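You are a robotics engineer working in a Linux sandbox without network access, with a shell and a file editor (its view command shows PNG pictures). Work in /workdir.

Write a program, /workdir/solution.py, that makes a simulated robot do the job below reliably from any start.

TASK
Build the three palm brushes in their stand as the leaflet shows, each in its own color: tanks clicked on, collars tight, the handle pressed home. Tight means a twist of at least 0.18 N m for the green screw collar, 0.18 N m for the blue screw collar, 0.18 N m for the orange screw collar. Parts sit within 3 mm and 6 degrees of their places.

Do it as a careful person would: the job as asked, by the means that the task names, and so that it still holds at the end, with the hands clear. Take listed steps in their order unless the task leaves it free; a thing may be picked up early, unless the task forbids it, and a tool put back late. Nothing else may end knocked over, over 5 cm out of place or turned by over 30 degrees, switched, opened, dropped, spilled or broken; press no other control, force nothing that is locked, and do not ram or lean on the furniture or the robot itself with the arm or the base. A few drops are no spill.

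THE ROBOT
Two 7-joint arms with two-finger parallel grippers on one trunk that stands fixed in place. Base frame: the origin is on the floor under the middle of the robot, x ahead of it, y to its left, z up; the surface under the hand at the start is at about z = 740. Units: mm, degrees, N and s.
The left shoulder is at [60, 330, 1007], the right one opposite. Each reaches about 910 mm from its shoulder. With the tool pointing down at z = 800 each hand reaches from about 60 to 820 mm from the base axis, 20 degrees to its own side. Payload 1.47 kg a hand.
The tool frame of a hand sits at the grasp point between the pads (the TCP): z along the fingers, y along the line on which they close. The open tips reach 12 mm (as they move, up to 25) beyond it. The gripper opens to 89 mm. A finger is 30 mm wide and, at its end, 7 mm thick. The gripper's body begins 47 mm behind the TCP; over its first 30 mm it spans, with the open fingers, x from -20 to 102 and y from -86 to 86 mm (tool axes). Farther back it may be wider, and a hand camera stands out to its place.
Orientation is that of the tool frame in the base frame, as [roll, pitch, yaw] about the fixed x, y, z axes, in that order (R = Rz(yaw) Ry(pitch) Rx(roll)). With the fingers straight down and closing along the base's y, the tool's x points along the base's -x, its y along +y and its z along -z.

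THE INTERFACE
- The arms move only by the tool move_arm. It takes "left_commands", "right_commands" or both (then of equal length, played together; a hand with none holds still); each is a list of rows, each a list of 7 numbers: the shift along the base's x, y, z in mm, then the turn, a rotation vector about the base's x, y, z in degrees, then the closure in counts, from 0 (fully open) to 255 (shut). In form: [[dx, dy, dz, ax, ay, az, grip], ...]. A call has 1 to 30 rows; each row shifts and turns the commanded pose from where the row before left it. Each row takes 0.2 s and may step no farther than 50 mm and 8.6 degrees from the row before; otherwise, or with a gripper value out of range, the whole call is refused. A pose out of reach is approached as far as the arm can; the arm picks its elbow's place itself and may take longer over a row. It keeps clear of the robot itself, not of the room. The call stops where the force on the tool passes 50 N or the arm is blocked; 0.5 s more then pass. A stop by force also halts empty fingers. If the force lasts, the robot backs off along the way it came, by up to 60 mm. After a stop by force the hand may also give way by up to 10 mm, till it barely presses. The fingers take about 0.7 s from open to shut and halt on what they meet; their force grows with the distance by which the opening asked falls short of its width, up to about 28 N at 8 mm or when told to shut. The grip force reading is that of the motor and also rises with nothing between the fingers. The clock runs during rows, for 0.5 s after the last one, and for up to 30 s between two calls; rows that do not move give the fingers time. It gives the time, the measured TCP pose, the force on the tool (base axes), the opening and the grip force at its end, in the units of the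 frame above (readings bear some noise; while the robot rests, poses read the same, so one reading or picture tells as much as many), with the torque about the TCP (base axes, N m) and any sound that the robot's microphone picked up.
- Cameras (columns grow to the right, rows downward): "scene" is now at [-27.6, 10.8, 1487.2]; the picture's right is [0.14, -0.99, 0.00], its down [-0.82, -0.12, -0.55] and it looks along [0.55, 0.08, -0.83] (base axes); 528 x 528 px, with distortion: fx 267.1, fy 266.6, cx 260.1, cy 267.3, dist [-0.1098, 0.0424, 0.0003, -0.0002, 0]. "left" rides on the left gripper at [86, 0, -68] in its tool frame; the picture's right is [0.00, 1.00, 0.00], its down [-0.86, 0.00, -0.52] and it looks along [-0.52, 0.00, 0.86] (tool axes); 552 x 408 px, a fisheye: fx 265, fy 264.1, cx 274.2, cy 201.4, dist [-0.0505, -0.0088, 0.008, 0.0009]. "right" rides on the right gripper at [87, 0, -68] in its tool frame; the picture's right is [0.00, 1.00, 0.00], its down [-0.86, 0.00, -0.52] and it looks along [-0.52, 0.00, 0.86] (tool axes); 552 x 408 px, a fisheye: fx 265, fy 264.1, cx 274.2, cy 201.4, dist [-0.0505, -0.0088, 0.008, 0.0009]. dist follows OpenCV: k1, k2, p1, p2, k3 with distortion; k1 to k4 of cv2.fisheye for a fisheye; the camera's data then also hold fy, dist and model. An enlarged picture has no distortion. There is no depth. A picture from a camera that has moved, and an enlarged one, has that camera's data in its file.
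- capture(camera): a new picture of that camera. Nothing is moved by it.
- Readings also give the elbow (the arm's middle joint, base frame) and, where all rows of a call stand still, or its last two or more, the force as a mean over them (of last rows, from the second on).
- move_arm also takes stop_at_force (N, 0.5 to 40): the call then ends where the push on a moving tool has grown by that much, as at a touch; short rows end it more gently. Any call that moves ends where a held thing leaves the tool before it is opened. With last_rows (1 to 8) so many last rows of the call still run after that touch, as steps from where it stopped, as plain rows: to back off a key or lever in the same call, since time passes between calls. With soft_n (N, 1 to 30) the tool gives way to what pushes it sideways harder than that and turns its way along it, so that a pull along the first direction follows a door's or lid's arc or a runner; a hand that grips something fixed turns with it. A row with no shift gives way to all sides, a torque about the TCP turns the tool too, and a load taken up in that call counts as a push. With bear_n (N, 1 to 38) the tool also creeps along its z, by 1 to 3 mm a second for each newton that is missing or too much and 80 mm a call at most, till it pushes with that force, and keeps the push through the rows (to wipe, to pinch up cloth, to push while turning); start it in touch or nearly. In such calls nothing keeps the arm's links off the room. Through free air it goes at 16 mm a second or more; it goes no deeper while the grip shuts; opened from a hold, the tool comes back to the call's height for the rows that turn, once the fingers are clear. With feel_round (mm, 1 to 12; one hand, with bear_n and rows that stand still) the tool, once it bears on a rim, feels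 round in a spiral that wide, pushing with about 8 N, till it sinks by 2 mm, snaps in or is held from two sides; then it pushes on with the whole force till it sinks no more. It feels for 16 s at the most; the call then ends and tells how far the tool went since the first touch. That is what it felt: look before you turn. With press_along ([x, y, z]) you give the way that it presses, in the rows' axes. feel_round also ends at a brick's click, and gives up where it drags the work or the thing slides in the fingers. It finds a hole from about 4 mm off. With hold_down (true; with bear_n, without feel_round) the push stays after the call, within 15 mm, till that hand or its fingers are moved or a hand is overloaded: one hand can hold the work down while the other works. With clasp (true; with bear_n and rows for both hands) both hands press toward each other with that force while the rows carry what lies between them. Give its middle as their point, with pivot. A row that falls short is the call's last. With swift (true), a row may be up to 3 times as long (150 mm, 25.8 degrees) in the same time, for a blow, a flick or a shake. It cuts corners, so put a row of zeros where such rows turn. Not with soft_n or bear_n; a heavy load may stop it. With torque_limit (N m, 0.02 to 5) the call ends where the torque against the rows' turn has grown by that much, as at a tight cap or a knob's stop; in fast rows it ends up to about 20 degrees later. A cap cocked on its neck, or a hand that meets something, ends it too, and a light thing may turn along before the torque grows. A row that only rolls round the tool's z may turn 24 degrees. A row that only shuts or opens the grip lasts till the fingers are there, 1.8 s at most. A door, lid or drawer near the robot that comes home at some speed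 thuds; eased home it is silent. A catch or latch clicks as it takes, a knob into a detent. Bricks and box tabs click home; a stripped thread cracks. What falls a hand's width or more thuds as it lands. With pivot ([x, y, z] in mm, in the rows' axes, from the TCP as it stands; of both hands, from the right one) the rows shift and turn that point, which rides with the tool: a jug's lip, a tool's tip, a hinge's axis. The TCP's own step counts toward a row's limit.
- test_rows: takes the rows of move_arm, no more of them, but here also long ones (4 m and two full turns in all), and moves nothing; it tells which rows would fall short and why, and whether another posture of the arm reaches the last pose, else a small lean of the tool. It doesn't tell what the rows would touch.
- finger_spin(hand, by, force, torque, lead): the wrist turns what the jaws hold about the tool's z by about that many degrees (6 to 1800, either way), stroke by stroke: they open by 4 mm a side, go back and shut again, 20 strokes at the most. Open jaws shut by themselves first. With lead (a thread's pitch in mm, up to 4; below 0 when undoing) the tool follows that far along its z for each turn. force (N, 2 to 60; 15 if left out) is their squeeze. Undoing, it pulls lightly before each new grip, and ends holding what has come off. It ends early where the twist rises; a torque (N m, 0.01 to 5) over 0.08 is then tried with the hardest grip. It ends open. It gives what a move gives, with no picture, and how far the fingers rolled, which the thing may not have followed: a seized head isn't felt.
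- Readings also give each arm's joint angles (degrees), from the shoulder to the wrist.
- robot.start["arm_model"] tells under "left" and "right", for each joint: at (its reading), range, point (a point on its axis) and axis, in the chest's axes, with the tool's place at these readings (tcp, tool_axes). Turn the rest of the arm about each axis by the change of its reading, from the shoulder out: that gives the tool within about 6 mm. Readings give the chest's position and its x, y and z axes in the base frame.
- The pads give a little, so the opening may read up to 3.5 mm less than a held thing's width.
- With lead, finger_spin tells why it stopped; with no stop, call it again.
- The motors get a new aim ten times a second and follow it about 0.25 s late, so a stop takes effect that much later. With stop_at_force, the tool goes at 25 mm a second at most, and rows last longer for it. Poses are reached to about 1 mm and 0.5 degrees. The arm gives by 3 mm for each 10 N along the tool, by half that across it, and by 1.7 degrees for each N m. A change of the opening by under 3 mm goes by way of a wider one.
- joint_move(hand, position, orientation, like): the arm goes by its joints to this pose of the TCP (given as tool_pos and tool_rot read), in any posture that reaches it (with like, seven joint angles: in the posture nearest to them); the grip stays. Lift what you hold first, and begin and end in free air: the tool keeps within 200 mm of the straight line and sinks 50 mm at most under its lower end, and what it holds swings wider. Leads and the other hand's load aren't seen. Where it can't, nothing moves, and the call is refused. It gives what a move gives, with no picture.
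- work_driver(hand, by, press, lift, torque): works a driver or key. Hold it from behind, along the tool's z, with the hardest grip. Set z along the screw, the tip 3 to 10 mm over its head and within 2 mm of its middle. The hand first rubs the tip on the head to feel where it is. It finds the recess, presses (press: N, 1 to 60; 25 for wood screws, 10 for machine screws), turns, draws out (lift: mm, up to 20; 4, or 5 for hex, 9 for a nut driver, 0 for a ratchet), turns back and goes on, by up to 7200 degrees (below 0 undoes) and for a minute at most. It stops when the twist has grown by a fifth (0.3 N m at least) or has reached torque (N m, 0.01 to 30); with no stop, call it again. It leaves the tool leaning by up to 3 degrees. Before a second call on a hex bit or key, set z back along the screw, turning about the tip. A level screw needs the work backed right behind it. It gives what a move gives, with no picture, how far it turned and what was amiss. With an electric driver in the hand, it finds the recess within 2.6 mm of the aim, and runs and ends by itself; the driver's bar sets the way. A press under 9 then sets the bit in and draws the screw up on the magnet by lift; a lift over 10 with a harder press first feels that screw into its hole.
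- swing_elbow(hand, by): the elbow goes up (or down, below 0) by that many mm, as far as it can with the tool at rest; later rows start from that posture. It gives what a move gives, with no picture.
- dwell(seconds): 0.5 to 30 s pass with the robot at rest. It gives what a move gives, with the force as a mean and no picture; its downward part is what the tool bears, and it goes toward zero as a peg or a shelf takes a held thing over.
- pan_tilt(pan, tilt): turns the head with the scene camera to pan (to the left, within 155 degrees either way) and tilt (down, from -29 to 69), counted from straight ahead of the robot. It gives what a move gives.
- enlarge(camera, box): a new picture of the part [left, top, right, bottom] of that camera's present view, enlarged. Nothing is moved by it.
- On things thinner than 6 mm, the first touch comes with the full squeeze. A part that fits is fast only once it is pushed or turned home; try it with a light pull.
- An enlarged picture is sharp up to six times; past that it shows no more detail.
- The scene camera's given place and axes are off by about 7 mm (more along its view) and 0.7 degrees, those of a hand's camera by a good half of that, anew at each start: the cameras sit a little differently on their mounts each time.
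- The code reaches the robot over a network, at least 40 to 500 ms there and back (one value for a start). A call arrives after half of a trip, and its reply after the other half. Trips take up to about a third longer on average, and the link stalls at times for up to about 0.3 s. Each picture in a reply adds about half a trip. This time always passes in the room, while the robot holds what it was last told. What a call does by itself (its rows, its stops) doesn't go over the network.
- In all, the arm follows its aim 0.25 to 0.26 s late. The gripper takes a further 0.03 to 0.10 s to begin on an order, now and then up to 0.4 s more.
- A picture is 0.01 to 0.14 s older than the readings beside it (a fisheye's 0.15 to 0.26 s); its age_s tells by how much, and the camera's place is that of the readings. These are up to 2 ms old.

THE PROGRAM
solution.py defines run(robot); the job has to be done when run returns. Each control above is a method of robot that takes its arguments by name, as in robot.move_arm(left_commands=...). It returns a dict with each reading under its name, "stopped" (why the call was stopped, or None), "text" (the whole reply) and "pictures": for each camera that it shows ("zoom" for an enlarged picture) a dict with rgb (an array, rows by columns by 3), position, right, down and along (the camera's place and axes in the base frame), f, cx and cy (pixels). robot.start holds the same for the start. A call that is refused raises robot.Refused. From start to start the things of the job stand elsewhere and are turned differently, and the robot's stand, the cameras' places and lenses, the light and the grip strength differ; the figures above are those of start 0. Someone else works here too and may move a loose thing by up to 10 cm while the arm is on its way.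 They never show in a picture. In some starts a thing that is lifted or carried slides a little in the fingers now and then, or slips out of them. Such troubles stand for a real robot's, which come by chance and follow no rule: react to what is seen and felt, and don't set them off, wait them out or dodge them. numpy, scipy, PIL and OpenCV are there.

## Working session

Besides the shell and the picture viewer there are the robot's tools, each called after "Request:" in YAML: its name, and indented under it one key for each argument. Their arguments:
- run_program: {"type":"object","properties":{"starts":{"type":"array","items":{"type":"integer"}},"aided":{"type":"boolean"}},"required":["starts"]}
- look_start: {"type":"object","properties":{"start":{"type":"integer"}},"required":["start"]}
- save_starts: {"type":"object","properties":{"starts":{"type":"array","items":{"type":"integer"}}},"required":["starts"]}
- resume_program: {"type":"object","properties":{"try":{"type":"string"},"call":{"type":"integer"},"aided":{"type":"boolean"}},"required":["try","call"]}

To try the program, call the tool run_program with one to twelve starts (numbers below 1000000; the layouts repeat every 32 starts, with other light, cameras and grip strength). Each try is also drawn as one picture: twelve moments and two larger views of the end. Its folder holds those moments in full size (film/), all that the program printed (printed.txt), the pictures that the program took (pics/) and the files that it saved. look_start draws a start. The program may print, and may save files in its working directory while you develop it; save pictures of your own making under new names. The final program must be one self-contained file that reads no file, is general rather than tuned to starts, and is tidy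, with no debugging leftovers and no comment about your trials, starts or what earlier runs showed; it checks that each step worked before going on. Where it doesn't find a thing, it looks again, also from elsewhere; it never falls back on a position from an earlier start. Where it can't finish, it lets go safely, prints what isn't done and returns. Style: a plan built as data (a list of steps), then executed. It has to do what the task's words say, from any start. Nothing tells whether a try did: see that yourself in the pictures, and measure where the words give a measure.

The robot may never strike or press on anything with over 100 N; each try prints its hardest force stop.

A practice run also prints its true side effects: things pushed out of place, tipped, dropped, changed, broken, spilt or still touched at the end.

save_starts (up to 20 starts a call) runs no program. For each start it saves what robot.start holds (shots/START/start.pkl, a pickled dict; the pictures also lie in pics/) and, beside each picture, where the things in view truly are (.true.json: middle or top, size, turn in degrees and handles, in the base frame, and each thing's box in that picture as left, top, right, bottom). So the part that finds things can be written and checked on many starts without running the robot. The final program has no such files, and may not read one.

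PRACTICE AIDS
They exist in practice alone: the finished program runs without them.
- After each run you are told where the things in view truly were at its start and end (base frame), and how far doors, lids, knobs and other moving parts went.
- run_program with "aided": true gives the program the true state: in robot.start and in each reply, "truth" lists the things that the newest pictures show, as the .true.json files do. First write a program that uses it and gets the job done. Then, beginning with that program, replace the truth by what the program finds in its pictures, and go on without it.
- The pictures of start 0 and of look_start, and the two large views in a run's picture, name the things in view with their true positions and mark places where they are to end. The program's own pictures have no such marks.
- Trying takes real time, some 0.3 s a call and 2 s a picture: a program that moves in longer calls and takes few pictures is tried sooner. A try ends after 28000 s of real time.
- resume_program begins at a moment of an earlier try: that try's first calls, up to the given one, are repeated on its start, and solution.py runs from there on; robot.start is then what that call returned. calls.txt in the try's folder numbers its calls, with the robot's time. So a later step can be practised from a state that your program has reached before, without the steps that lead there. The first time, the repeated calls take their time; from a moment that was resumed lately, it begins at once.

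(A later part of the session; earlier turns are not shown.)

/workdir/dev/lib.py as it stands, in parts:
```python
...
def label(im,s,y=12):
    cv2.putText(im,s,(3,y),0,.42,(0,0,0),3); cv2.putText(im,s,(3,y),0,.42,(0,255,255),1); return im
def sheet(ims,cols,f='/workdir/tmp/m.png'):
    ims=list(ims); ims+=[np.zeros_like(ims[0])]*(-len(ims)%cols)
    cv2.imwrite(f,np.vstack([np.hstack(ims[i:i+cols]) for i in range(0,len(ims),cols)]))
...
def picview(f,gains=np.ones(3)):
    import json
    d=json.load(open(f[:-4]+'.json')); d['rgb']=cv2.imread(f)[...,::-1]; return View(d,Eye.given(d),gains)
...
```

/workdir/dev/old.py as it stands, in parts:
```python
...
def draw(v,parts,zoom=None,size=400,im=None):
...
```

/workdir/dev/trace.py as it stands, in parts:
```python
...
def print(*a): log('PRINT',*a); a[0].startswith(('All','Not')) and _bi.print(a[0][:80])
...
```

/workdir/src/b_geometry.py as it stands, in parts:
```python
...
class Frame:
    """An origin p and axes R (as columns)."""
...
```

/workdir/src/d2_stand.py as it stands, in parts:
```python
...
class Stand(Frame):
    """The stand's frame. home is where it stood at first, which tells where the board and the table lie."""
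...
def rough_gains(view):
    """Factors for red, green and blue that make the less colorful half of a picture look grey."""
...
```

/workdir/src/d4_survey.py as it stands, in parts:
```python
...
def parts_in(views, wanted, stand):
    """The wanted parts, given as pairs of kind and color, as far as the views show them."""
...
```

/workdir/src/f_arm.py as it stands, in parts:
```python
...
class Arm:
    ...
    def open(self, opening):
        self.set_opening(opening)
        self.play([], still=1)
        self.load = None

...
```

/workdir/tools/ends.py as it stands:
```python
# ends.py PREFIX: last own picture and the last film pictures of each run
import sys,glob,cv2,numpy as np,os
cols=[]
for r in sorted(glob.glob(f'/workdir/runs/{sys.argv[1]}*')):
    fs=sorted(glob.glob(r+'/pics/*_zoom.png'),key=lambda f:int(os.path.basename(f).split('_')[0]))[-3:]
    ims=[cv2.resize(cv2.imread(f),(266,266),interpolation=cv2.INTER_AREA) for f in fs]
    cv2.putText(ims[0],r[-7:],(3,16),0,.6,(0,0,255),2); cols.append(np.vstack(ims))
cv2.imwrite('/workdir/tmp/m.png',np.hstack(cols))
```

Request:
run_program:
  starts: [56,88,49,51,52,46]

```text
start 56: the program ran to its end; ended at 1007 s after 710 calls; force stops 0; side effects: none; picture: runs/037_start56/film.png
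truly, at the start (base frame, mm): green brush head middle [405.0, 368.0, 770.0], turned -48.0 degrees; soap valve middle [550.0, 293.0, 763.0], turned -81.0 degrees; soap plunger middle [547.0, 114.0, 772.0], turned 3.0 degrees; green push button middle [300.0, -323.0, 761.0], turned -57.0 degrees; blue brush head middle [385.0, 221.0, 770.0], turned 53.0 degrees; soap valve middle [324.0, -134.0, 763.0], turned -130.0 degrees; soap plunger middle [343.0, 157.0, 772.0], turned 43.0 degrees; blue push button middle [381.0, -54.0, 761.0], turned 81.0 degrees; orange brush head middle [488.0, 306.0, 770.0], turned -81.0 degrees; soap valve middle [286.0, -103.0, 763.0], turned 13.0 degrees; soap plunger middle [385.0, 34.0, 772.0], turned 164.0 degrees; orange push button middle [586.0, -8.0, 756.0], turned 46.0 degrees; green soap tank middle [292.0, 337.0, 776.0], turned -87.0 degrees; green screw collar middle [582.0, -197.0, 758.0], turned -95.0 degrees; blue soap tank middle [242.0, 119.0, 770.0], turned 85.0 degrees; blue screw collar middle [415.0, -179.0, 760.0], turned -177.0 degrees
truly, at the end (base frame, mm): green brush head middle [459.0, 81.0, 780.0], turned -160.0 degrees; soap valve middle [459.0, 82.0, 793.0], turned 167.0 degrees; soap plunger middle [459.0, -6.0, 826.0], turned -83.0 degrees; green push button middle [459.0, 82.0, 849.0], turned -112.0 degrees; blue brush head middle [458.0, -6.0, 780.0], turned -51.0 degrees; soap valve middle [459.0, -5.0, 793.0], turned 168.0 degrees; soap plunger middle [459.0, -91.0, 826.0], turned -38.0 degrees; blue push button middle [459.0, -5.0, 849.0], turned 128.0 degrees; orange brush head middle [459.0, -91.0, 780.0], turned 154.0 degrees; soap valve middle [459.0, -92.0, 793.0], turned -47.0 degrees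; soap plunger middle [459.0, 82.0, 826.0], turned 81.0 degrees; orange push button middle [459.0, -91.0, 849.0], turned -53.0 degrees; green soap tank middle [459.0, 81.0, 816.0], turned 159.0 degrees; green screw collar middle [459.0, 81.0, 838.0], turned -9.0 degrees; blue soap tank middle [458.0, -6.0, 816.0], turned 29.0 degrees; blue screw collar middle [458.0, -6.0, 838.0], turned -65.0 degrees
All three brushes are built and the handle is home.

start 88: the program ran to its end; ended at 1511 s after 935 calls; force stops 0; side effects: none; picture: runs/037_start88/film.png
truly, at the start (base frame, mm): green brush head middle [405.0, 368.0, 770.0], turned -48.0 degrees; soap valve middle [550.0, 293.0, 763.0], turned -81.0 degrees; soap plunger middle [547.0, 114.0, 772.0], turned 3.0 degrees; green push button middle [300.0, -323.0, 761.0], turned -57.0 degrees; blue brush head middle [385.0, 221.0, 770.0], turned 53.0 degrees; soap valve middle [324.0, -134.0, 763.0], turned -131.0 degrees; soap plunger middle [343.0, 157.0, 772.0], turned 43.0 degrees; blue push button middle [381.0, -54.0, 761.0], turned 81.0 degrees; orange brush head middle [488.0, 306.0, 770.0], turned -81.0 degrees; soap valve middle [286.0, -103.0, 763.0], turned 13.0 degrees; soap plunger middle [385.0, 34.0, 772.0], turned 164.0 degrees; orange push button middle [586.0, -8.0, 756.0], turned 46.0 degrees; green soap tank middle [292.0, 337.0, 776.0], turned -87.0 degrees; green screw collar middle [582.0, -197.0, 758.0], turned -95.0 degrees; blue soap tank middle [242.0, 119.0, 770.0], turned 85.0 degrees; blue screw collar middle [415.0, -179.0, 760.0], turned -177.0 degrees
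truly, at the end (base frame, mm): green brush head middle [458.0, 82.0, 780.0], turned -155.0 degrees; soap valve middle [458.0, 81.0, 793.0], turned 175.0 degrees; soap plunger middle [457.0, -5.0, 826.0], turned -74.0 degrees; green push button middle [458.0, 81.0, 849.0], turned -106.0 degrees; blue brush head middle [457.0, -5.0, 780.0], turned -38.0 degrees; soap valve middle [457.0, -5.0, 793.0], turned 180.0 degrees; soap plunger middle [460.0, -92.0, 826.0], turned -48.0 degrees; blue push button middle [457.0, -5.0, 849.0], turned 135.0 degrees; orange brush head middle [459.0, -92.0, 780.0], turned 141.0 degrees; soap valve middle [459.0, -92.0, 793.0], turned -51.0 degrees; soap plunger middle [458.0, 82.0, 826.0], turned 83.0 degrees; orange push button middle [460.0, -92.0, 849.0], turned -39.0 degrees; green soap tank middle [458.0, 82.0, 816.0], turned 166.0 degrees; green screw collar middle [458.0, 82.0, 838.0], turned -1.0 degrees; blue soap tank middle [457.0, -5.0, 816.0], turned 41.0 degrees; blue screw collar middle [457.0, -5.0, 838.0], turned -55.0 degrees
put in the head of the orange brush: the fingers missed the orange head
put in the button of the orange brush: the orange button did not come along
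carry the wood handle: the right hand did not arrive: stopped in row 1 (right hand): the held thing left the tool; the commanded pose is now the measured one
put in the handle: the wood handle slipped out
carry the wood handle: the right hand did not arrive: stopped in row 4 (right hand): the held thing left the tool; the commanded pose is now the measured one
put in the handle: the wood handle slipped out
put in the handle: the wood handle does not go down
All three brushes are built and the handle is home.

start 49: the program ran to its end; ended at 1062 s after 712 calls; force stops 0; side effects: none; picture: runs/037_start49/film.png
truly, at the start (base frame, mm): green brush head middle [369.0, 190.0, 770.0], turned -100.0 degrees; soap valve middle [458.0, 35.0, 763.0], turned 77.0 degrees; soap plunger middle [651.0, -61.0, 772.0], turned 2.0 degrees; green push button middle [397.0, -365.0, 761.0], turned -142.0 degrees; blue brush head middle [347.0, 89.0, 765.0], turned 70.0 degrees; soap valve middle [444.0, -78.0, 763.0], turned 5.0 degrees; soap plunger middle [465.0, -315.0, 772.0], turned 39.0 degrees; blue push button middle [691.0, -184.0, 755.0], turned 10.0 degrees; orange brush head middle [618.0, 293.0, 770.0], turned -22.0 degrees; soap valve middle [453.0, -230.0, 763.0], turned 36.0 degrees; soap plunger middle [516.0, -288.0, 772.0], turned 163.0 degrees; orange push button middle [576.0, -261.0, 761.0], turned 103.0 degrees; green soap tank middle [672.0, 61.0, 776.0], turned -30.0 degrees; green screw collar middle [620.0, -200.0, 760.0], turned -90.0 degrees; blue soap tank middle [411.0, 340.0, 776.0], turned 84.0 degrees; blue screw collar middle [378.0, -29.0, 760.0], turned -172.0 degrees
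truly, at the end (base frame, mm): green brush head middle [559.0, 82.0, 780.0], turned -161.0 degrees; soap valve middle [560.0, 82.0, 793.0], turned 47.0 degrees; soap plunger middle [559.0, 82.0, 826.0], turned -30.0 degrees; green push button middle [559.0, 82.0, 849.0], turned -159.0 degrees; blue brush head middle [558.0, -5.0, 780.0], turned 25.0 degrees; soap valve middle [558.0, -5.0, 793.0], turned -71.0 degrees; blue push button middle [559.0, -5.0, 849.0], turned -52.0 degrees; orange brush head middle [558.0, -92.0, 780.0], turned -143.0 degrees; soap valve middle [558.0, -92.0, 793.0], turned -26.0 degrees; soap plunger middle [558.0, -5.0, 826.0], turned 116.0 degrees; orange push button middle [558.0, -92.0, 849.0], turned 43.0 degrees; green soap tank middle [559.0, 82.0, 816.0], turned -92.0 degrees; green screw collar middle [559.0, 82.0, 838.0], turned 49.0 degrees; blue soap tank middle [558.0, -5.0, 816.0], turned -5.0 degrees; blue screw collar middle [558.0, -5.0, 838.0], turned -32.0 degrees; orange soap tank middle [558.0, -92.0, 816.0], turned -114.0 degrees
All three brushes are built and the handle is home.

start 51: the program ran to its end; ended at 976 s after 696 calls; force stops 0; side effects: none; picture: runs/037_start51/film.png
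truly, at the start (base frame, mm): green brush head middle [420.0, 284.0, 770.0], turned 46.0 degrees; soap valve middle [636.0, 123.0, 751.0], turned 45.0 degrees; soap plunger middle [330.0, 190.0, 772.0], turned 60.0 degrees; green push button middle [588.0, -171.0, 761.0], turned -179.0 degrees; blue brush head middle [563.0, 339.0, 770.0], turned -141.0 degrees; soap valve middle [648.0, 81.0, 751.0], turned 119.0 degrees; soap plunger middle [610.0, -5.0, 772.0], turned 172.0 degrees; blue push button middle [439.0, -178.0, 761.0], turned -168.0 degrees; orange brush head middle [301.0, 317.0, 766.0], turned 177.0 degrees; soap valve middle [327.0, 73.0, 763.0], turned -12.0 degrees; soap plunger middle [615.0, 41.0, 772.0], turned -155.0 degrees; orange push button middle [652.0, -204.0, 749.0], turned -20.0 degrees; green soap tank middle [354.0, 438.0, 776.0], turned -121.0 degrees; green screw collar middle [362.0, -17.0, 760.0], turned -156.0 degrees; blue soap tank middle [606.0, 463.0, 776.0], turned 103.0 degrees; blue screw collar middle [400.0, 79.0, 760.0], turned -105.0 degrees
truly, at the end (base frame, mm): green brush head middle [509.0, 180.0, 780.0], turned -50.0 degrees; soap valve middle [508.0, 180.0, 793.0], turned -22.0 degrees; soap plunger middle [508.0, 180.0, 826.0], turned -5.0 degrees; green push button middle [509.0, 180.0, 849.0], turned 128.0 degrees; blue brush head middle [509.0, 94.0, 780.0], turned 118.0 degrees; soap valve middle [509.0, 93.0, 793.0], turned 36.0 degrees; soap plunger middle [509.0, 9.0, 826.0], turned 108.0 degrees; blue push button middle [509.0, 93.0, 849.0], turned 136.0 degrees; orange brush head middle [509.0, 9.0, 780.0], turned 70.0 degrees; soap valve middle [509.0, 9.0, 793.0], turned -88.0 degrees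; soap plunger middle [509.0, 94.0, 826.0], turned 179.0 degrees; orange push button middle [509.0, 9.0, 849.0], turned 156.0 degrees; green soap tank middle [509.0, 180.0, 816.0], turned 112.0 degrees; green screw collar middle [509.0, 180.0, 838.0], turned -68.0 degrees; blue soap tank middle [509.0, 94.0, 816.0], turned -13.0 degrees; blue screw collar middle [509.0, 94.0, 838.0], turned -143.0 degrees
All three brushes are built and the handle is home.

start 52: the program ran to its end; ended at 1067 s after 694 calls; force stops 0; side effects: none; picture: runs/037_start52/film.png
truly, at the start (base frame, mm): green brush head middle [555.0, 212.0, 770.0], turned 45.0 degrees; soap valve middle [485.0, 394.0, 747.0], turned 5.0 degrees; soap plunger middle [387.0, -325.0, 772.0], turned -174.0 degrees; green push button middle [575.0, -184.0, 761.0], turned -89.0 degrees; blue brush head middle [341.0, 258.0, 770.0], turned 77.0 degrees; soap valve middle [542.0, 326.0, 763.0], turned 166.0 degrees; soap plunger middle [310.0, -287.0, 760.0], turned -105.0 degrees; blue push button middle [302.0, -102.0, 756.0], turned 0.0 degrees; orange brush head middle [299.0, 118.0, 765.0], turned -157.0 degrees; soap valve middle [324.0, 190.0, 763.0], turned -40.0 degrees; soap plunger middle [362.0, -40.0, 772.0], turned 18.0 degrees; orange push button middle [594.0, -245.0, 761.0], turned 92.0 degrees; green soap tank middle [651.0, 295.0, 764.0], turned -127.0 degrees; green screw collar middle [619.0, -103.0, 760.0], turned -79.0 degrees; blue soap tank middle [328.0, 345.0, 776.0], turned -127.0 degrees; blue screw collar middle [374.0, 24.0, 760.0], turned 7.0 degrees
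truly, at the end (base frame, mm): green brush head middle [510.0, 80.0, 780.0], turned -35.0 degrees; soap valve middle [509.0, -92.0, 793.0], turned 170.0 degrees; green push button middle [509.0, 80.0, 849.0], turned 172.0 degrees; blue brush head middle [509.0, -5.0, 780.0], turned 6.0 degrees; soap valve middle [509.0, -5.0, 793.0], turned 84.0 degrees; blue push button middle [509.0, -6.0, 849.0], turned -69.0 degrees; orange brush head middle [509.0, -92.0, 780.0], turned 163.0 degrees; soap valve middle [510.0, 81.0, 793.0], turned -123.0 degrees; soap plunger middle [510.0, 80.0, 826.0], turned -41.0 degrees; orange push button middle [509.0, -92.0, 849.0], turned 52.0 degrees; green soap tank middle [510.0, 80.0, 816.0], turned 135.0 degrees; green screw collar middle [510.0, 80.0, 838.0], turned 38.0 degrees; blue soap tank middle [509.0, -5.0, 816.0], turned 133.0 degrees; blue screw collar middle [509.0, -5.0, 838.0], turned 106.0 degrees; orange soap tank middle [509.0, -92.0, 816.0], turned -172.0 degrees; orange screw collar middle [509.0, -92.0, 838.0], turned -168.0 degrees
put in the head of the green brush: the left hand met something
All three brushes are built and the handle is home.

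start 46: the program ran to its end; ended at 970 s after 698 calls; force stops 0; side effects: none; picture: runs/037_start46/film.png
truly, at the start (base frame, mm): green brush head middle [593.0, 142.0, 765.0], turned -70.0 degrees; soap valve middle [436.0, 318.0, 763.0], turned 107.0 degrees; soap plunger middle [373.0, 161.0, 772.0], turned 36.0 degrees; green push button middle [349.0, -244.0, 761.0], turned -157.0 degrees; blue brush head middle [493.0, 397.0, 770.0], turned -75.0 degrees; soap valve middle [280.0, -76.0, 763.0], turned 39.0 degrees; soap plunger middle [365.0, 278.0, 772.0], turned 176.0 degrees; blue push button middle [469.0, -212.0, 761.0], turned 176.0 degrees; orange brush head middle [370.0, 450.0, 765.0], turned 50.0 degrees; soap valve middle [328.0, 114.0, 763.0], turned 23.0 degrees; soap plunger middle [238.0, 72.0, 760.0], turned 31.0 degrees; orange push button middle [545.0, -274.0, 761.0], turned -60.0 degrees; green soap tank middle [615.0, 314.0, 764.0], turned -17.0 degrees; green screw collar middle [569.0, -126.0, 760.0], turned 156.0 degrees; blue soap tank middle [498.0, 284.0, 776.0], turned 67.0 degrees; blue screw collar middle [616.0, -251.0, 748.0], turned -24.0 degrees
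truly, at the end (base frame, mm): green brush head middle [458.0, 132.0, 780.0], turned -33.0 degrees; soap valve middle [459.0, -40.0, 793.0], turned 2.0 degrees; soap plunger middle [458.0, 132.0, 826.0], turned -45.0 degrees; green push button middle [457.0, 132.0, 849.0], turned 161.0 degrees; blue brush head middle [460.0, 45.0, 780.0], turned 166.0 degrees; soap valve middle [459.0, 45.0, 793.0], turned -67.0 degrees; soap plunger middle [458.0, -40.0, 826.0], turned 54.0 degrees; blue push button middle [460.0, 46.0, 849.0], turned 117.0 degrees; orange brush head middle [459.0, -40.0, 780.0], turned -100.0 degrees; soap valve middle [457.0, 132.0, 793.0], turned -48.0 degrees; soap plunger middle [460.0, 46.0, 826.0], turned -25.0 degrees; orange push button middle [458.0, -40.0, 849.0], turned -106.0 degrees; green soap tank middle [458.0, 132.0, 816.0], turned -131.0 degrees; green screw collar middle [458.0, 132.0, 838.0], turned -90.0 degrees; blue soap tank middle [460.0, 45.0, 816.0], turned -37.0 degrees; blue screw collar middle [460.0, 45.0, 838.0], turned 117.0 degrees
All three brushes are built and the handle is home.
```

```bash
cd /workdir; python3 tools/ends.py 037; grep -n -i "stopped" runs/037_start52/calls.txt | head -5 | cut -c1-300; head -3 runs/037_start52/calls.txt | cut -c1-300; grep -n "met something" -B22 -A3 src/f_arm.py; cat tools/pics.py
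```

```text
1 0.1 s test_rows
2 2.9 s move_arm
3 3.1 s test_rows
366-                self.shift(miss * min(0.8, 3 / norm(miss)), still=1)
367-                miss = goal.out(point) - self.tool.out(point)
368-        self.aim = Frame(goal.p - miss, self.aim.R)
369-
370-    def set_opening(self, opening):
371-        """Ask for this opening with the next rows."""
372-        self.closure = int(np.clip(round(252 - 2.83 * opening), 0, SHUT))
373-
374-    def open(self, opening):
375-        self.set_opening(opening)
376-        self.play([], still=1)
377-        self.load = None
378-
379-    def shut(self):
380-        self.closure = SHUT
381-        self.play([], still=1)
382-
383-    def close_in(self, tool):
384-        """Go the last stretch to a tool frame, stopping at a touch."""
385-        self.engaged = True
386-        if self.move(tool, step=5, stop_at_force=5, still=1):
387-            self.barred.append(standoff(tool))
388:            raise Trouble(f"the {self.side} hand met something")
389-        self.trim(tool, within=0.7)
390-
391-    def back_off(self, still=0):
--
406-
407-    def route(self, goal, blocks, opening=None, then=()):
408-        """A clear way to goal from which the arm can also go through the frames in then, or None."""
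409-        router, awkward = Router(self, goal, blocks, opening, list(then)), None
410-        for route, posture in router.routes():
411-            if route.first and not self.can_follow(route.first):
412-                continue
413-            if route.posture is None and not self.can_follow([*route.last, *then]):
414-                if self.can_follow(route.last[:len(route.last) // 2 + 1]):
415-                    self.barred.append(goal)
416-                    return None
417-            elif Chain.natural(posture) or self.load:
418-                return route
419-            else:
420-                awkward = awkward or route
421-        return awkward
422-
423-    def feel_way(self, goal):
424-        """Go slowly to a goal to which no route is known, stopping at a touch."""
425-        height = max(self.aim.p[2], goal.p[2]) + min(norm((goal.p - self.aim.p)[:2]), 120)
426-        corners = lifted(self.aim, height), lifted(goal, height), goal
427-        if any(self.move(corner, step=10, stop_at_force=4) for corner in corners):
428:            raise Trouble(f"the {self.side} hand met something")
429-
430-    def travel(self, route, still=3):
431-        stopped = self.play(route.first, swift=True)
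# pics.py RUN a b [size]: contact sheet of the program's pictures with call numbers a..b
import sys,glob,cv2,numpy as np,os
run=sys.argv[1]; a,b=int(sys.argv[2]),int(sys.argv[3]); size=int(sys.argv[4]) if len(sys.argv)>4 else 200
fs=sorted((int(os.path.basename(f).split('_')[0]),f) for f in glob.glob(f'/workdir/runs/{run}/pics/*_zoom.png'))
ims=[]
for n,f in fs:
    if a<=n<=b:
        im=cv2.resize(cv2.imread(f),(size,size),interpolation=cv2.INTER_AREA); cv2.putText(im,str(n),(3,14),0,.5,(0,0,0),3); cv2.putText(im,str(n),(3,14),0,.5,(0,255,255),1); ims.append(im)
c=min(len(ims),1600//size); ims+=[np.zeros_like(ims[0])]*(-len(ims)%c)
cv2.imwrite('/workdir/tmp/m.png',np.vstack([np.hstack(ims[i:i+c]) for i in range(0,len(ims),c)]))
```

View /workdir/tmp/m.png

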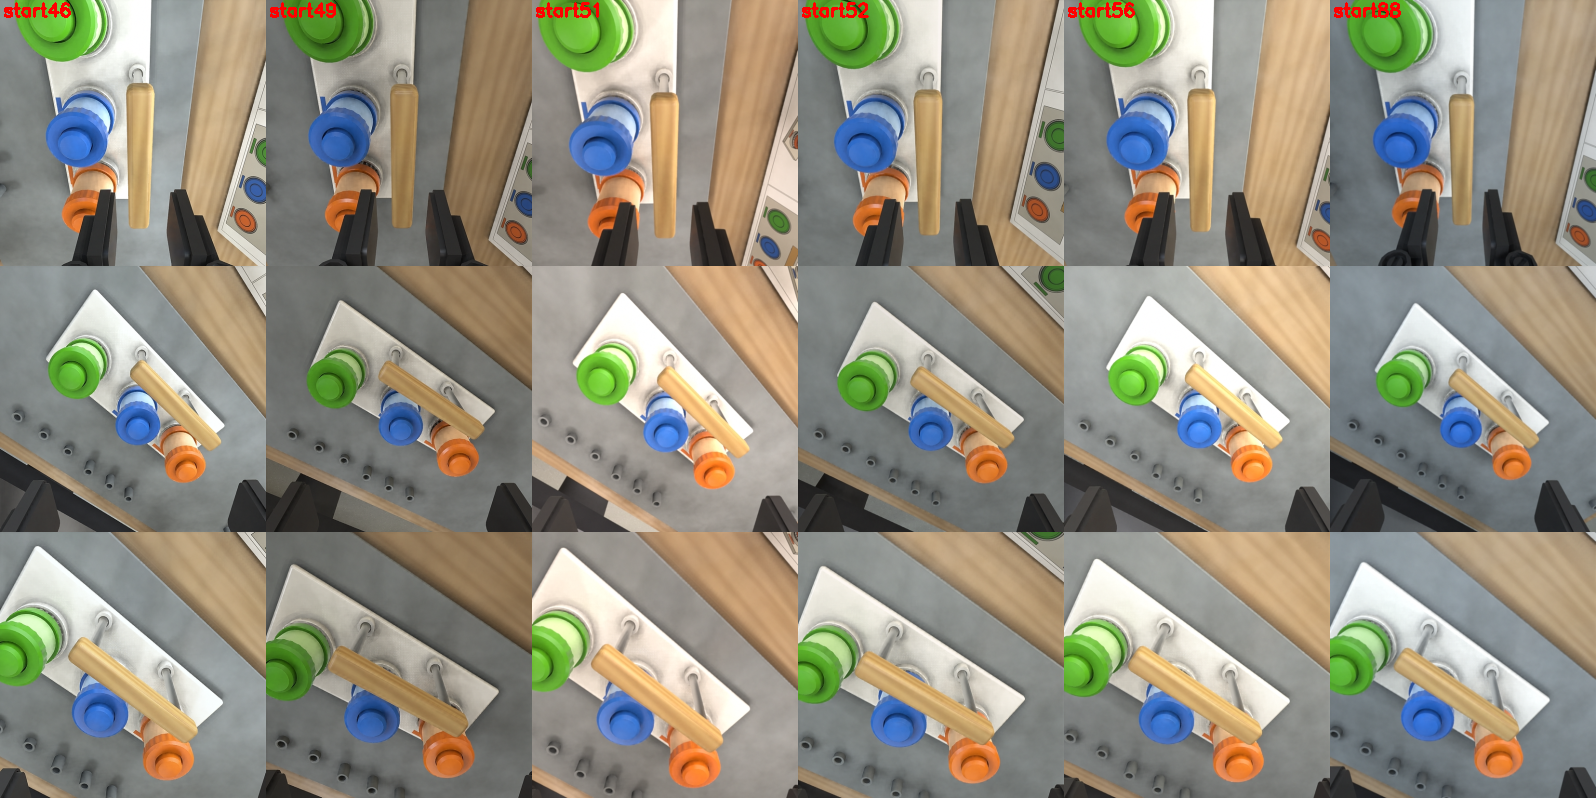

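```bash
cd /workdir && ls runs/037_start52/pics | grep zoom.png | head -40 | tr '\n' ' '; python3 tools/pics.py 037_start52 68 125 260; cp tmp/m.png tmp/m1.png; ls runs/037_start88/pics | grep zoom.png | tail -50 | tr '\n' ' '; python3 tools/pics.py 037_start88 720 940 200
```

```text
006_zoom.png 007_zoom.png 008_zoom.png 012_zoom.png 016_zoom.png 022_zoom.png 033_zoom.png 036_zoom.png 039_zoom.png 043_zoom.png 049_zoom.png 053_zoom.png 059_zoom.png 070_zoom.png 073_zoom.png 076_zoom.png 080_zoom.png 084_zoom.png 085_zoom.png 086_zoom.png 087_zoom.png 088_zoom.png 089_zoom.png 093_zoom.png 099_zoom.png 105_zoom.png 109_zoom.png 110_zoom.png 111_zoom.png 112_zoom.png 116_zoom.png 119_zoom.png 123_zoom.png 132_zoom.png 138_zoom.png 141_zoom.png 151_zoom.png 162_zoom.png 165_zoom.png 178_zoom.png 609_zoom.png 634_zoom.png 655_zoom.png 684_zoom.png 722_zoom.png 759_zoom.png 766_zoom.png 769_zoom.png 772_zoom.png 775_zoom.png 778_zoom.png 794_zoom.png 797_zoom.png 800_zoom.png 803_zoom.png 806_zoom.png 807_zoom.png 808_zoom.png 809_zoom.png 812_zoom.png 823_zoom.png 832_zoom.png 835_zoom.png 838_zoom.png 842_zoom.png 845_zoom.png 846_zoom.png 847_zoom.png 848_zoom.png 857_zoom.png 863_zoom.png 872_zoom.png 875_zoom.png 884_zoom.png 887_zoom.png 898_zoom.png 901_zoom.png 911_zoom.png 934_zoom.png 937_zoom.png 946_zoom.png 949_zoom.png 952_zoom.png 959_zoom.png 962_zoom.png 971_zoom.png 978_zoom.png 986_zoom.png 990_zoom.png 993_zoom.png 
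```

View /workdir/tmp/m1.png

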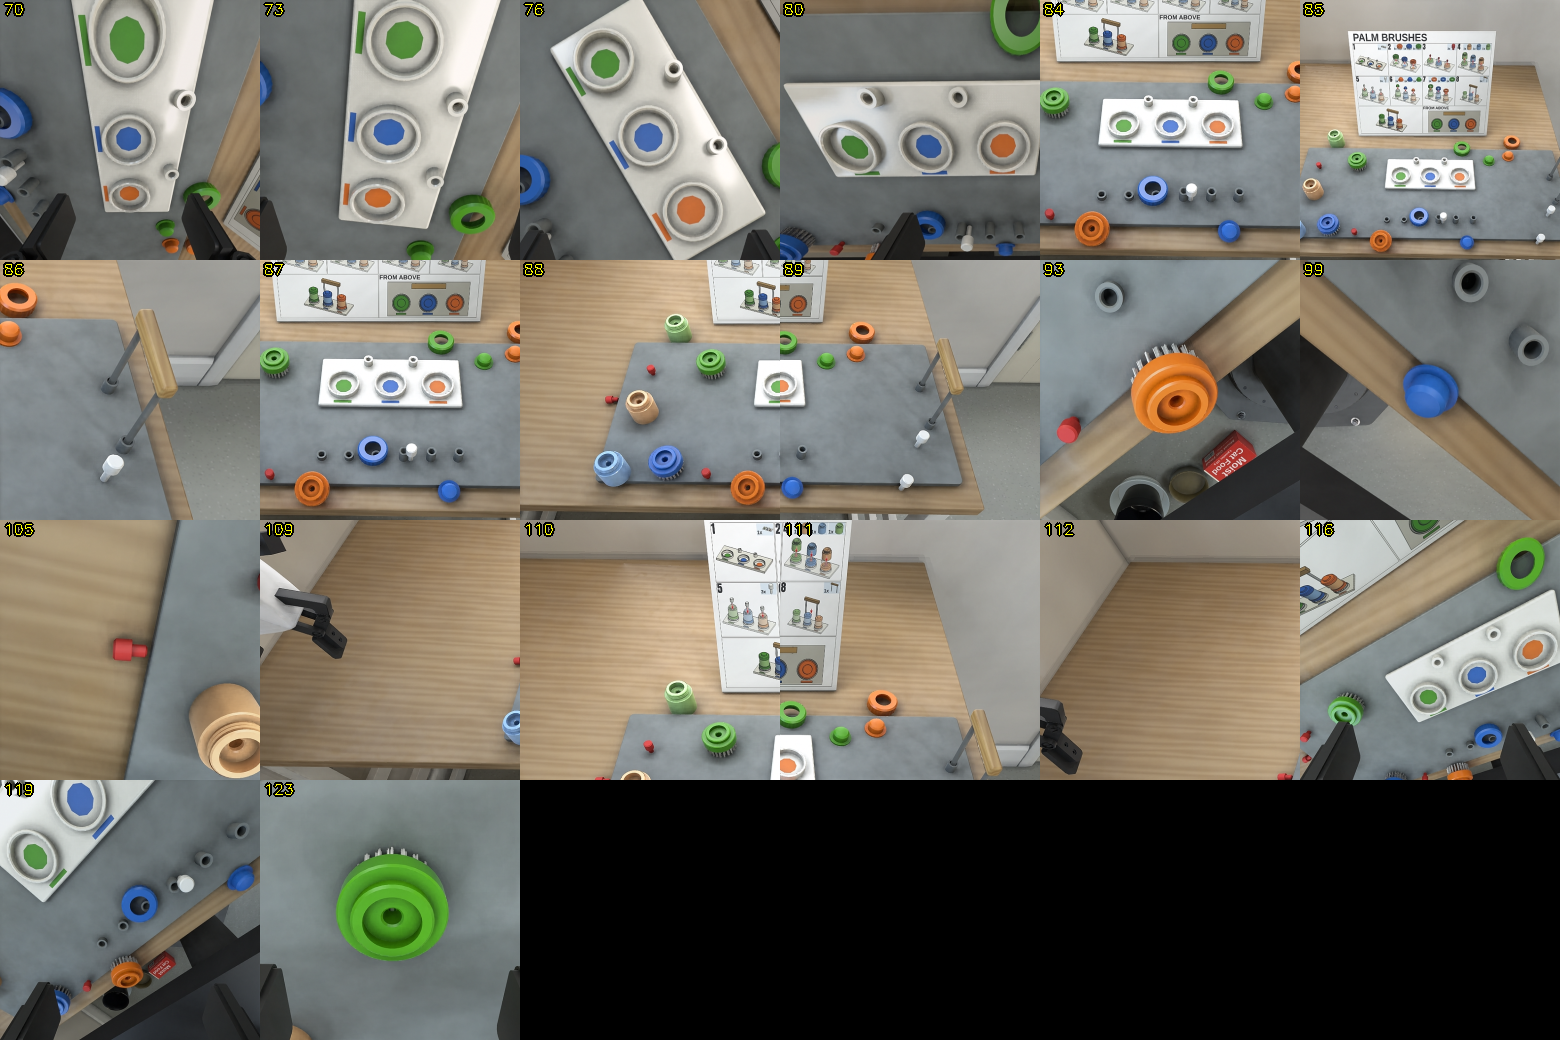

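View /workdir/tmp/m.png

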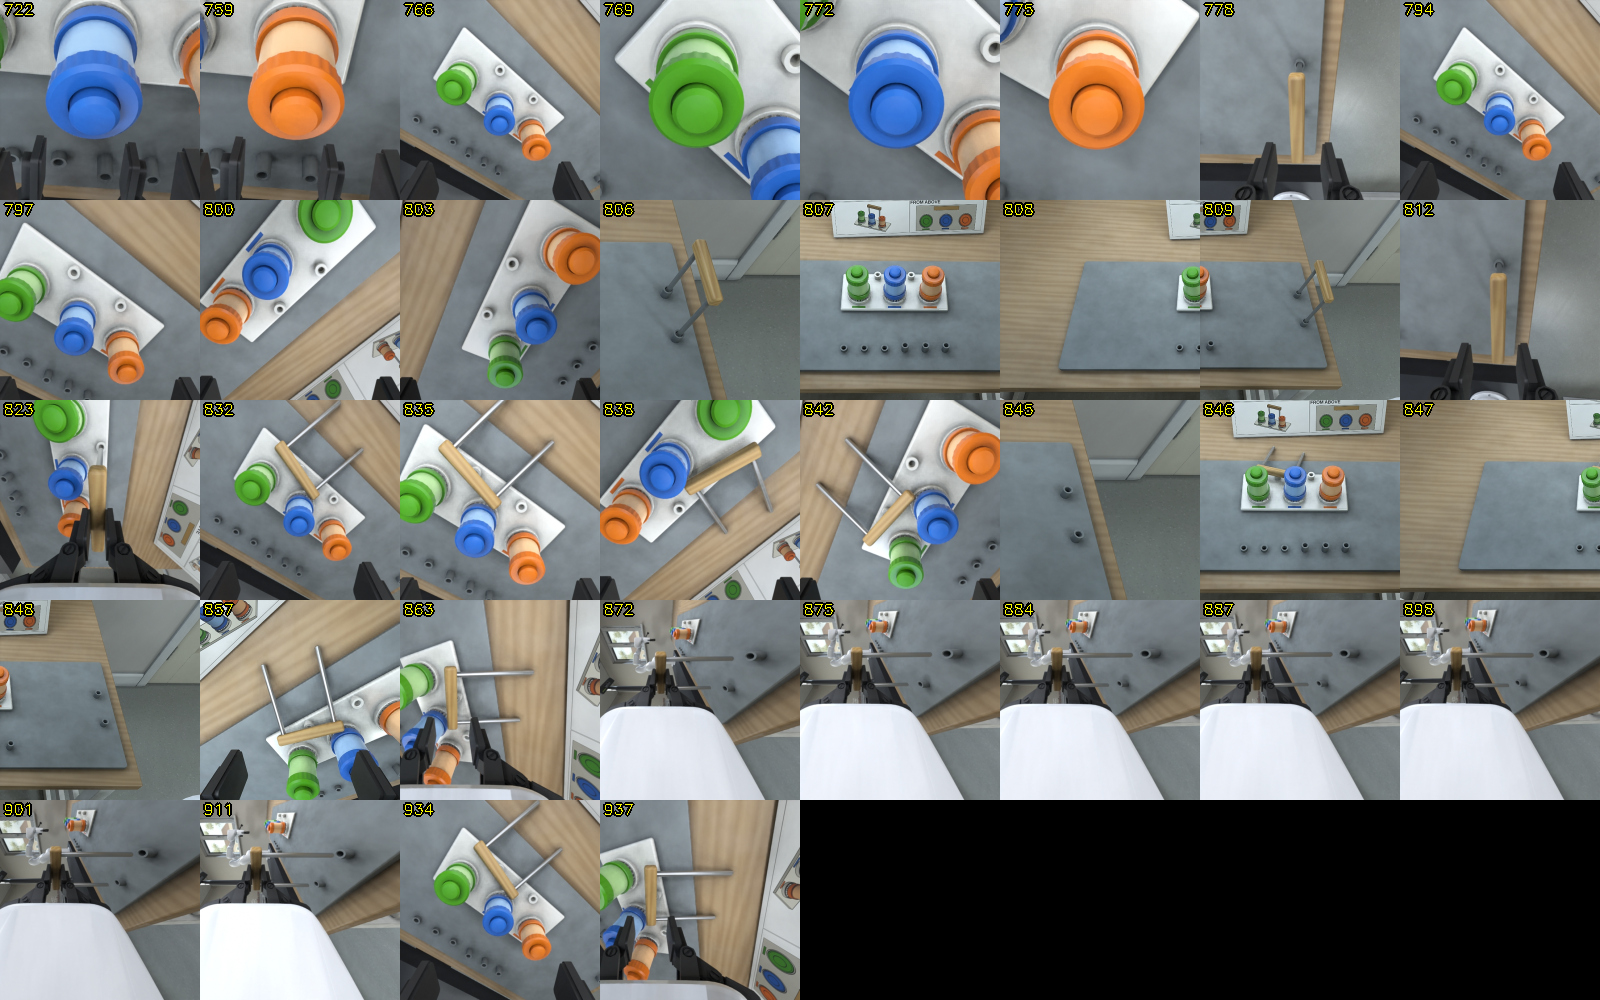

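```bash
cd /workdir && cat > tmp/q.py <<'E'
exec(open('/workdir/dev/lib.py').read())
st=Stand(Frame([508,-5.3,0]))
ims=[]
for n in (123,132,138,141):
    v=picview(f'runs/037_start52/pics/{n:03}_zoom.png'); v.gains=rough_gains(v)
    ps=parts_in([v],[('head','green')],st); print(n,[(p.centre,round(p.score,2)) for p in ps]); ims.append(label(draw(v,ps),str(n)))
for n in (872,901,946,949):
    v=picview(f'runs/037_start88/pics/{n:03}_zoom.png'); ims.append(label(draw(v,[]),str(n))); print(n,v.camera.p)
sheet(ims,4)
E
python3 tmp/q.py; sed -n 120,135p runs/037_start52/calls.txt;  sed -n 868,960p runs/037_start88/calls.txt | awk '{printf "%s:%s:%s ", $1,$2,substr($4,1,4)}'; cat runs/035_start26/printed.txt; cat src/d3_fit.py | sed -n '/^def in_fingers/,/^def /p'
```

```text
123 [(array([554.6, 212. , 762.5]), 0.79)]
132 [(array([ 622. , -111.2,  742.6]), 0.55)]
138 [(array([563.1, 281.4, 770. ]), 0.62)]
141 [(array([563.1, 279.6, 762.6]), 0.78)]
872 [ 504.7 -441.7  916.5]
901 [ 516.  -439.2  916.1]
946 [ 507.3 -441.3  918.2]
949 [ 501.2 -450.2  917.6]
120 172.2 s move_arm
121 172.3 s enlarge
122 174.2 s move_arm
123 177.7 s move_arm
124 178.8 s move_arm
125 180.5 s move_arm
126 181.8 s move_arm
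127 182.0 s test_rows
128 185.0 s move_arm
129 185.2 s enlarge
130 187.2 s move_arm
131 189.1 s move_arm
132 190.2 s move_arm
133 191.3 s move_arm
134 192.3 s move_arm
135 193.4 s move_arm
868:1386.6:test 869:1386.8:test 870:1387.0:test 871:1387.3:test 872:1387.5:test 873:1389.0:move 874:1391.7:join 875:1393.3:move 876:1393.6:enla 877:1394.3:test 878:1396.2:move 879:1396.5:enla 880:1427.5:move 881:1431.0:move 882:1432.1:move 883:1433.2:move 884:1434.5:move 885:1434.8:test 886:1439.7:move 887:1439.9:enla 888:1441.2:test 889:1442.7:move 890:1442.9:enla 891:1444.7:test 892:1446.2:move 893:1446.4:enla 894:1448.9:move 895:1450.8:move 896:1452.0:move 897:1453.1:move 898:1454.8:move 899:1456.9:move 900:1457.1:enla 901:1458.1:test 902:1459.6:move 903:1459.8:enla 904:1461.5:move 905:1463.4:move 906:1465.1:move 907:1469.3:move 908:1470.5:move 909:1472.6:move 910:1472.9:test 911:1475.4:move 912:1475.6:enla 913:1477.1:move 914:1480.6:move 915:1482.0:move 916:1483.2:move 917:1483.5:test 918:1488.0:move 919:1488.2:enla 920:1490.8:move 921:1492.7:move 922:1493.8:move 923:1494.9:move 924:1497.8:move 925:1499.4:move 926:1501.5:move 927:1501.7:enla 928:1502.3:test 929:1504.2:move 930:1504.4:enla 931:1505.0:test 932:1506.5:move 933:1506.7:enla 934:1507.2:test 935:1511.1:move put in the head of the green brush: the left hand met something
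All three brushes are built and the handle is home.
def in_fingers(view, tool, part):
    """Fit a held part, which may have slid or turned between the pads."""
    x, y, z = tool.R.T
    part, small = part.showing_from(0), coarse(view, part.shape, part.centre)
    along_pads = [2] if part.shape.round else np.argsort(np.abs(y @ part.frame.R))[:2]

    def between(there):
        return (there.waist - tool.p) @ y / 0.7, *np.degrees(y @ there.frame.R[:, along_pads]) / 0.7

    def unmoved(way):
        return lambda there: ((there.centre - part.centre) @ unit(way) / 0.12,
                              *np.degrees(there.frame.axis - part.frame.axis) / 0.7)

    def fitted(start, *rules):
        rough = fit(small, start, between, *rules)
        return scored(view, fit(view, rough, between, *rules, reaches=(1.2, 0.7, 0.5)))

    found = fitted(part, unmoved(view.camera.p - part.centre))
    if norm(found.centre - part.centre) > 1.2:      # then it has most likely slid straight down
        found = fitted(found, unmoved(np.cross(y, UP)))
    starts = [scored(small, part.at(part.frame.turned(y * turn, tool.p + 15 * z).shifted(x * across + z * along)))
              for turn in range(-20, 21, 10) for across in range(-9, 10, 3) for along in range(-6, 13, 3)]
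    starts.sort(key=lambda start: -start.score)
    free = best_of(map(fitted, [found] + starts[:4]))
    depth = abs((free.centre - found.centre) @ unit(view.camera.p - part.centre)) / part.shape.bound
    return (free if free.score > found.score + 0.05 + 0.33 * depth else found).showing_from(None)
```

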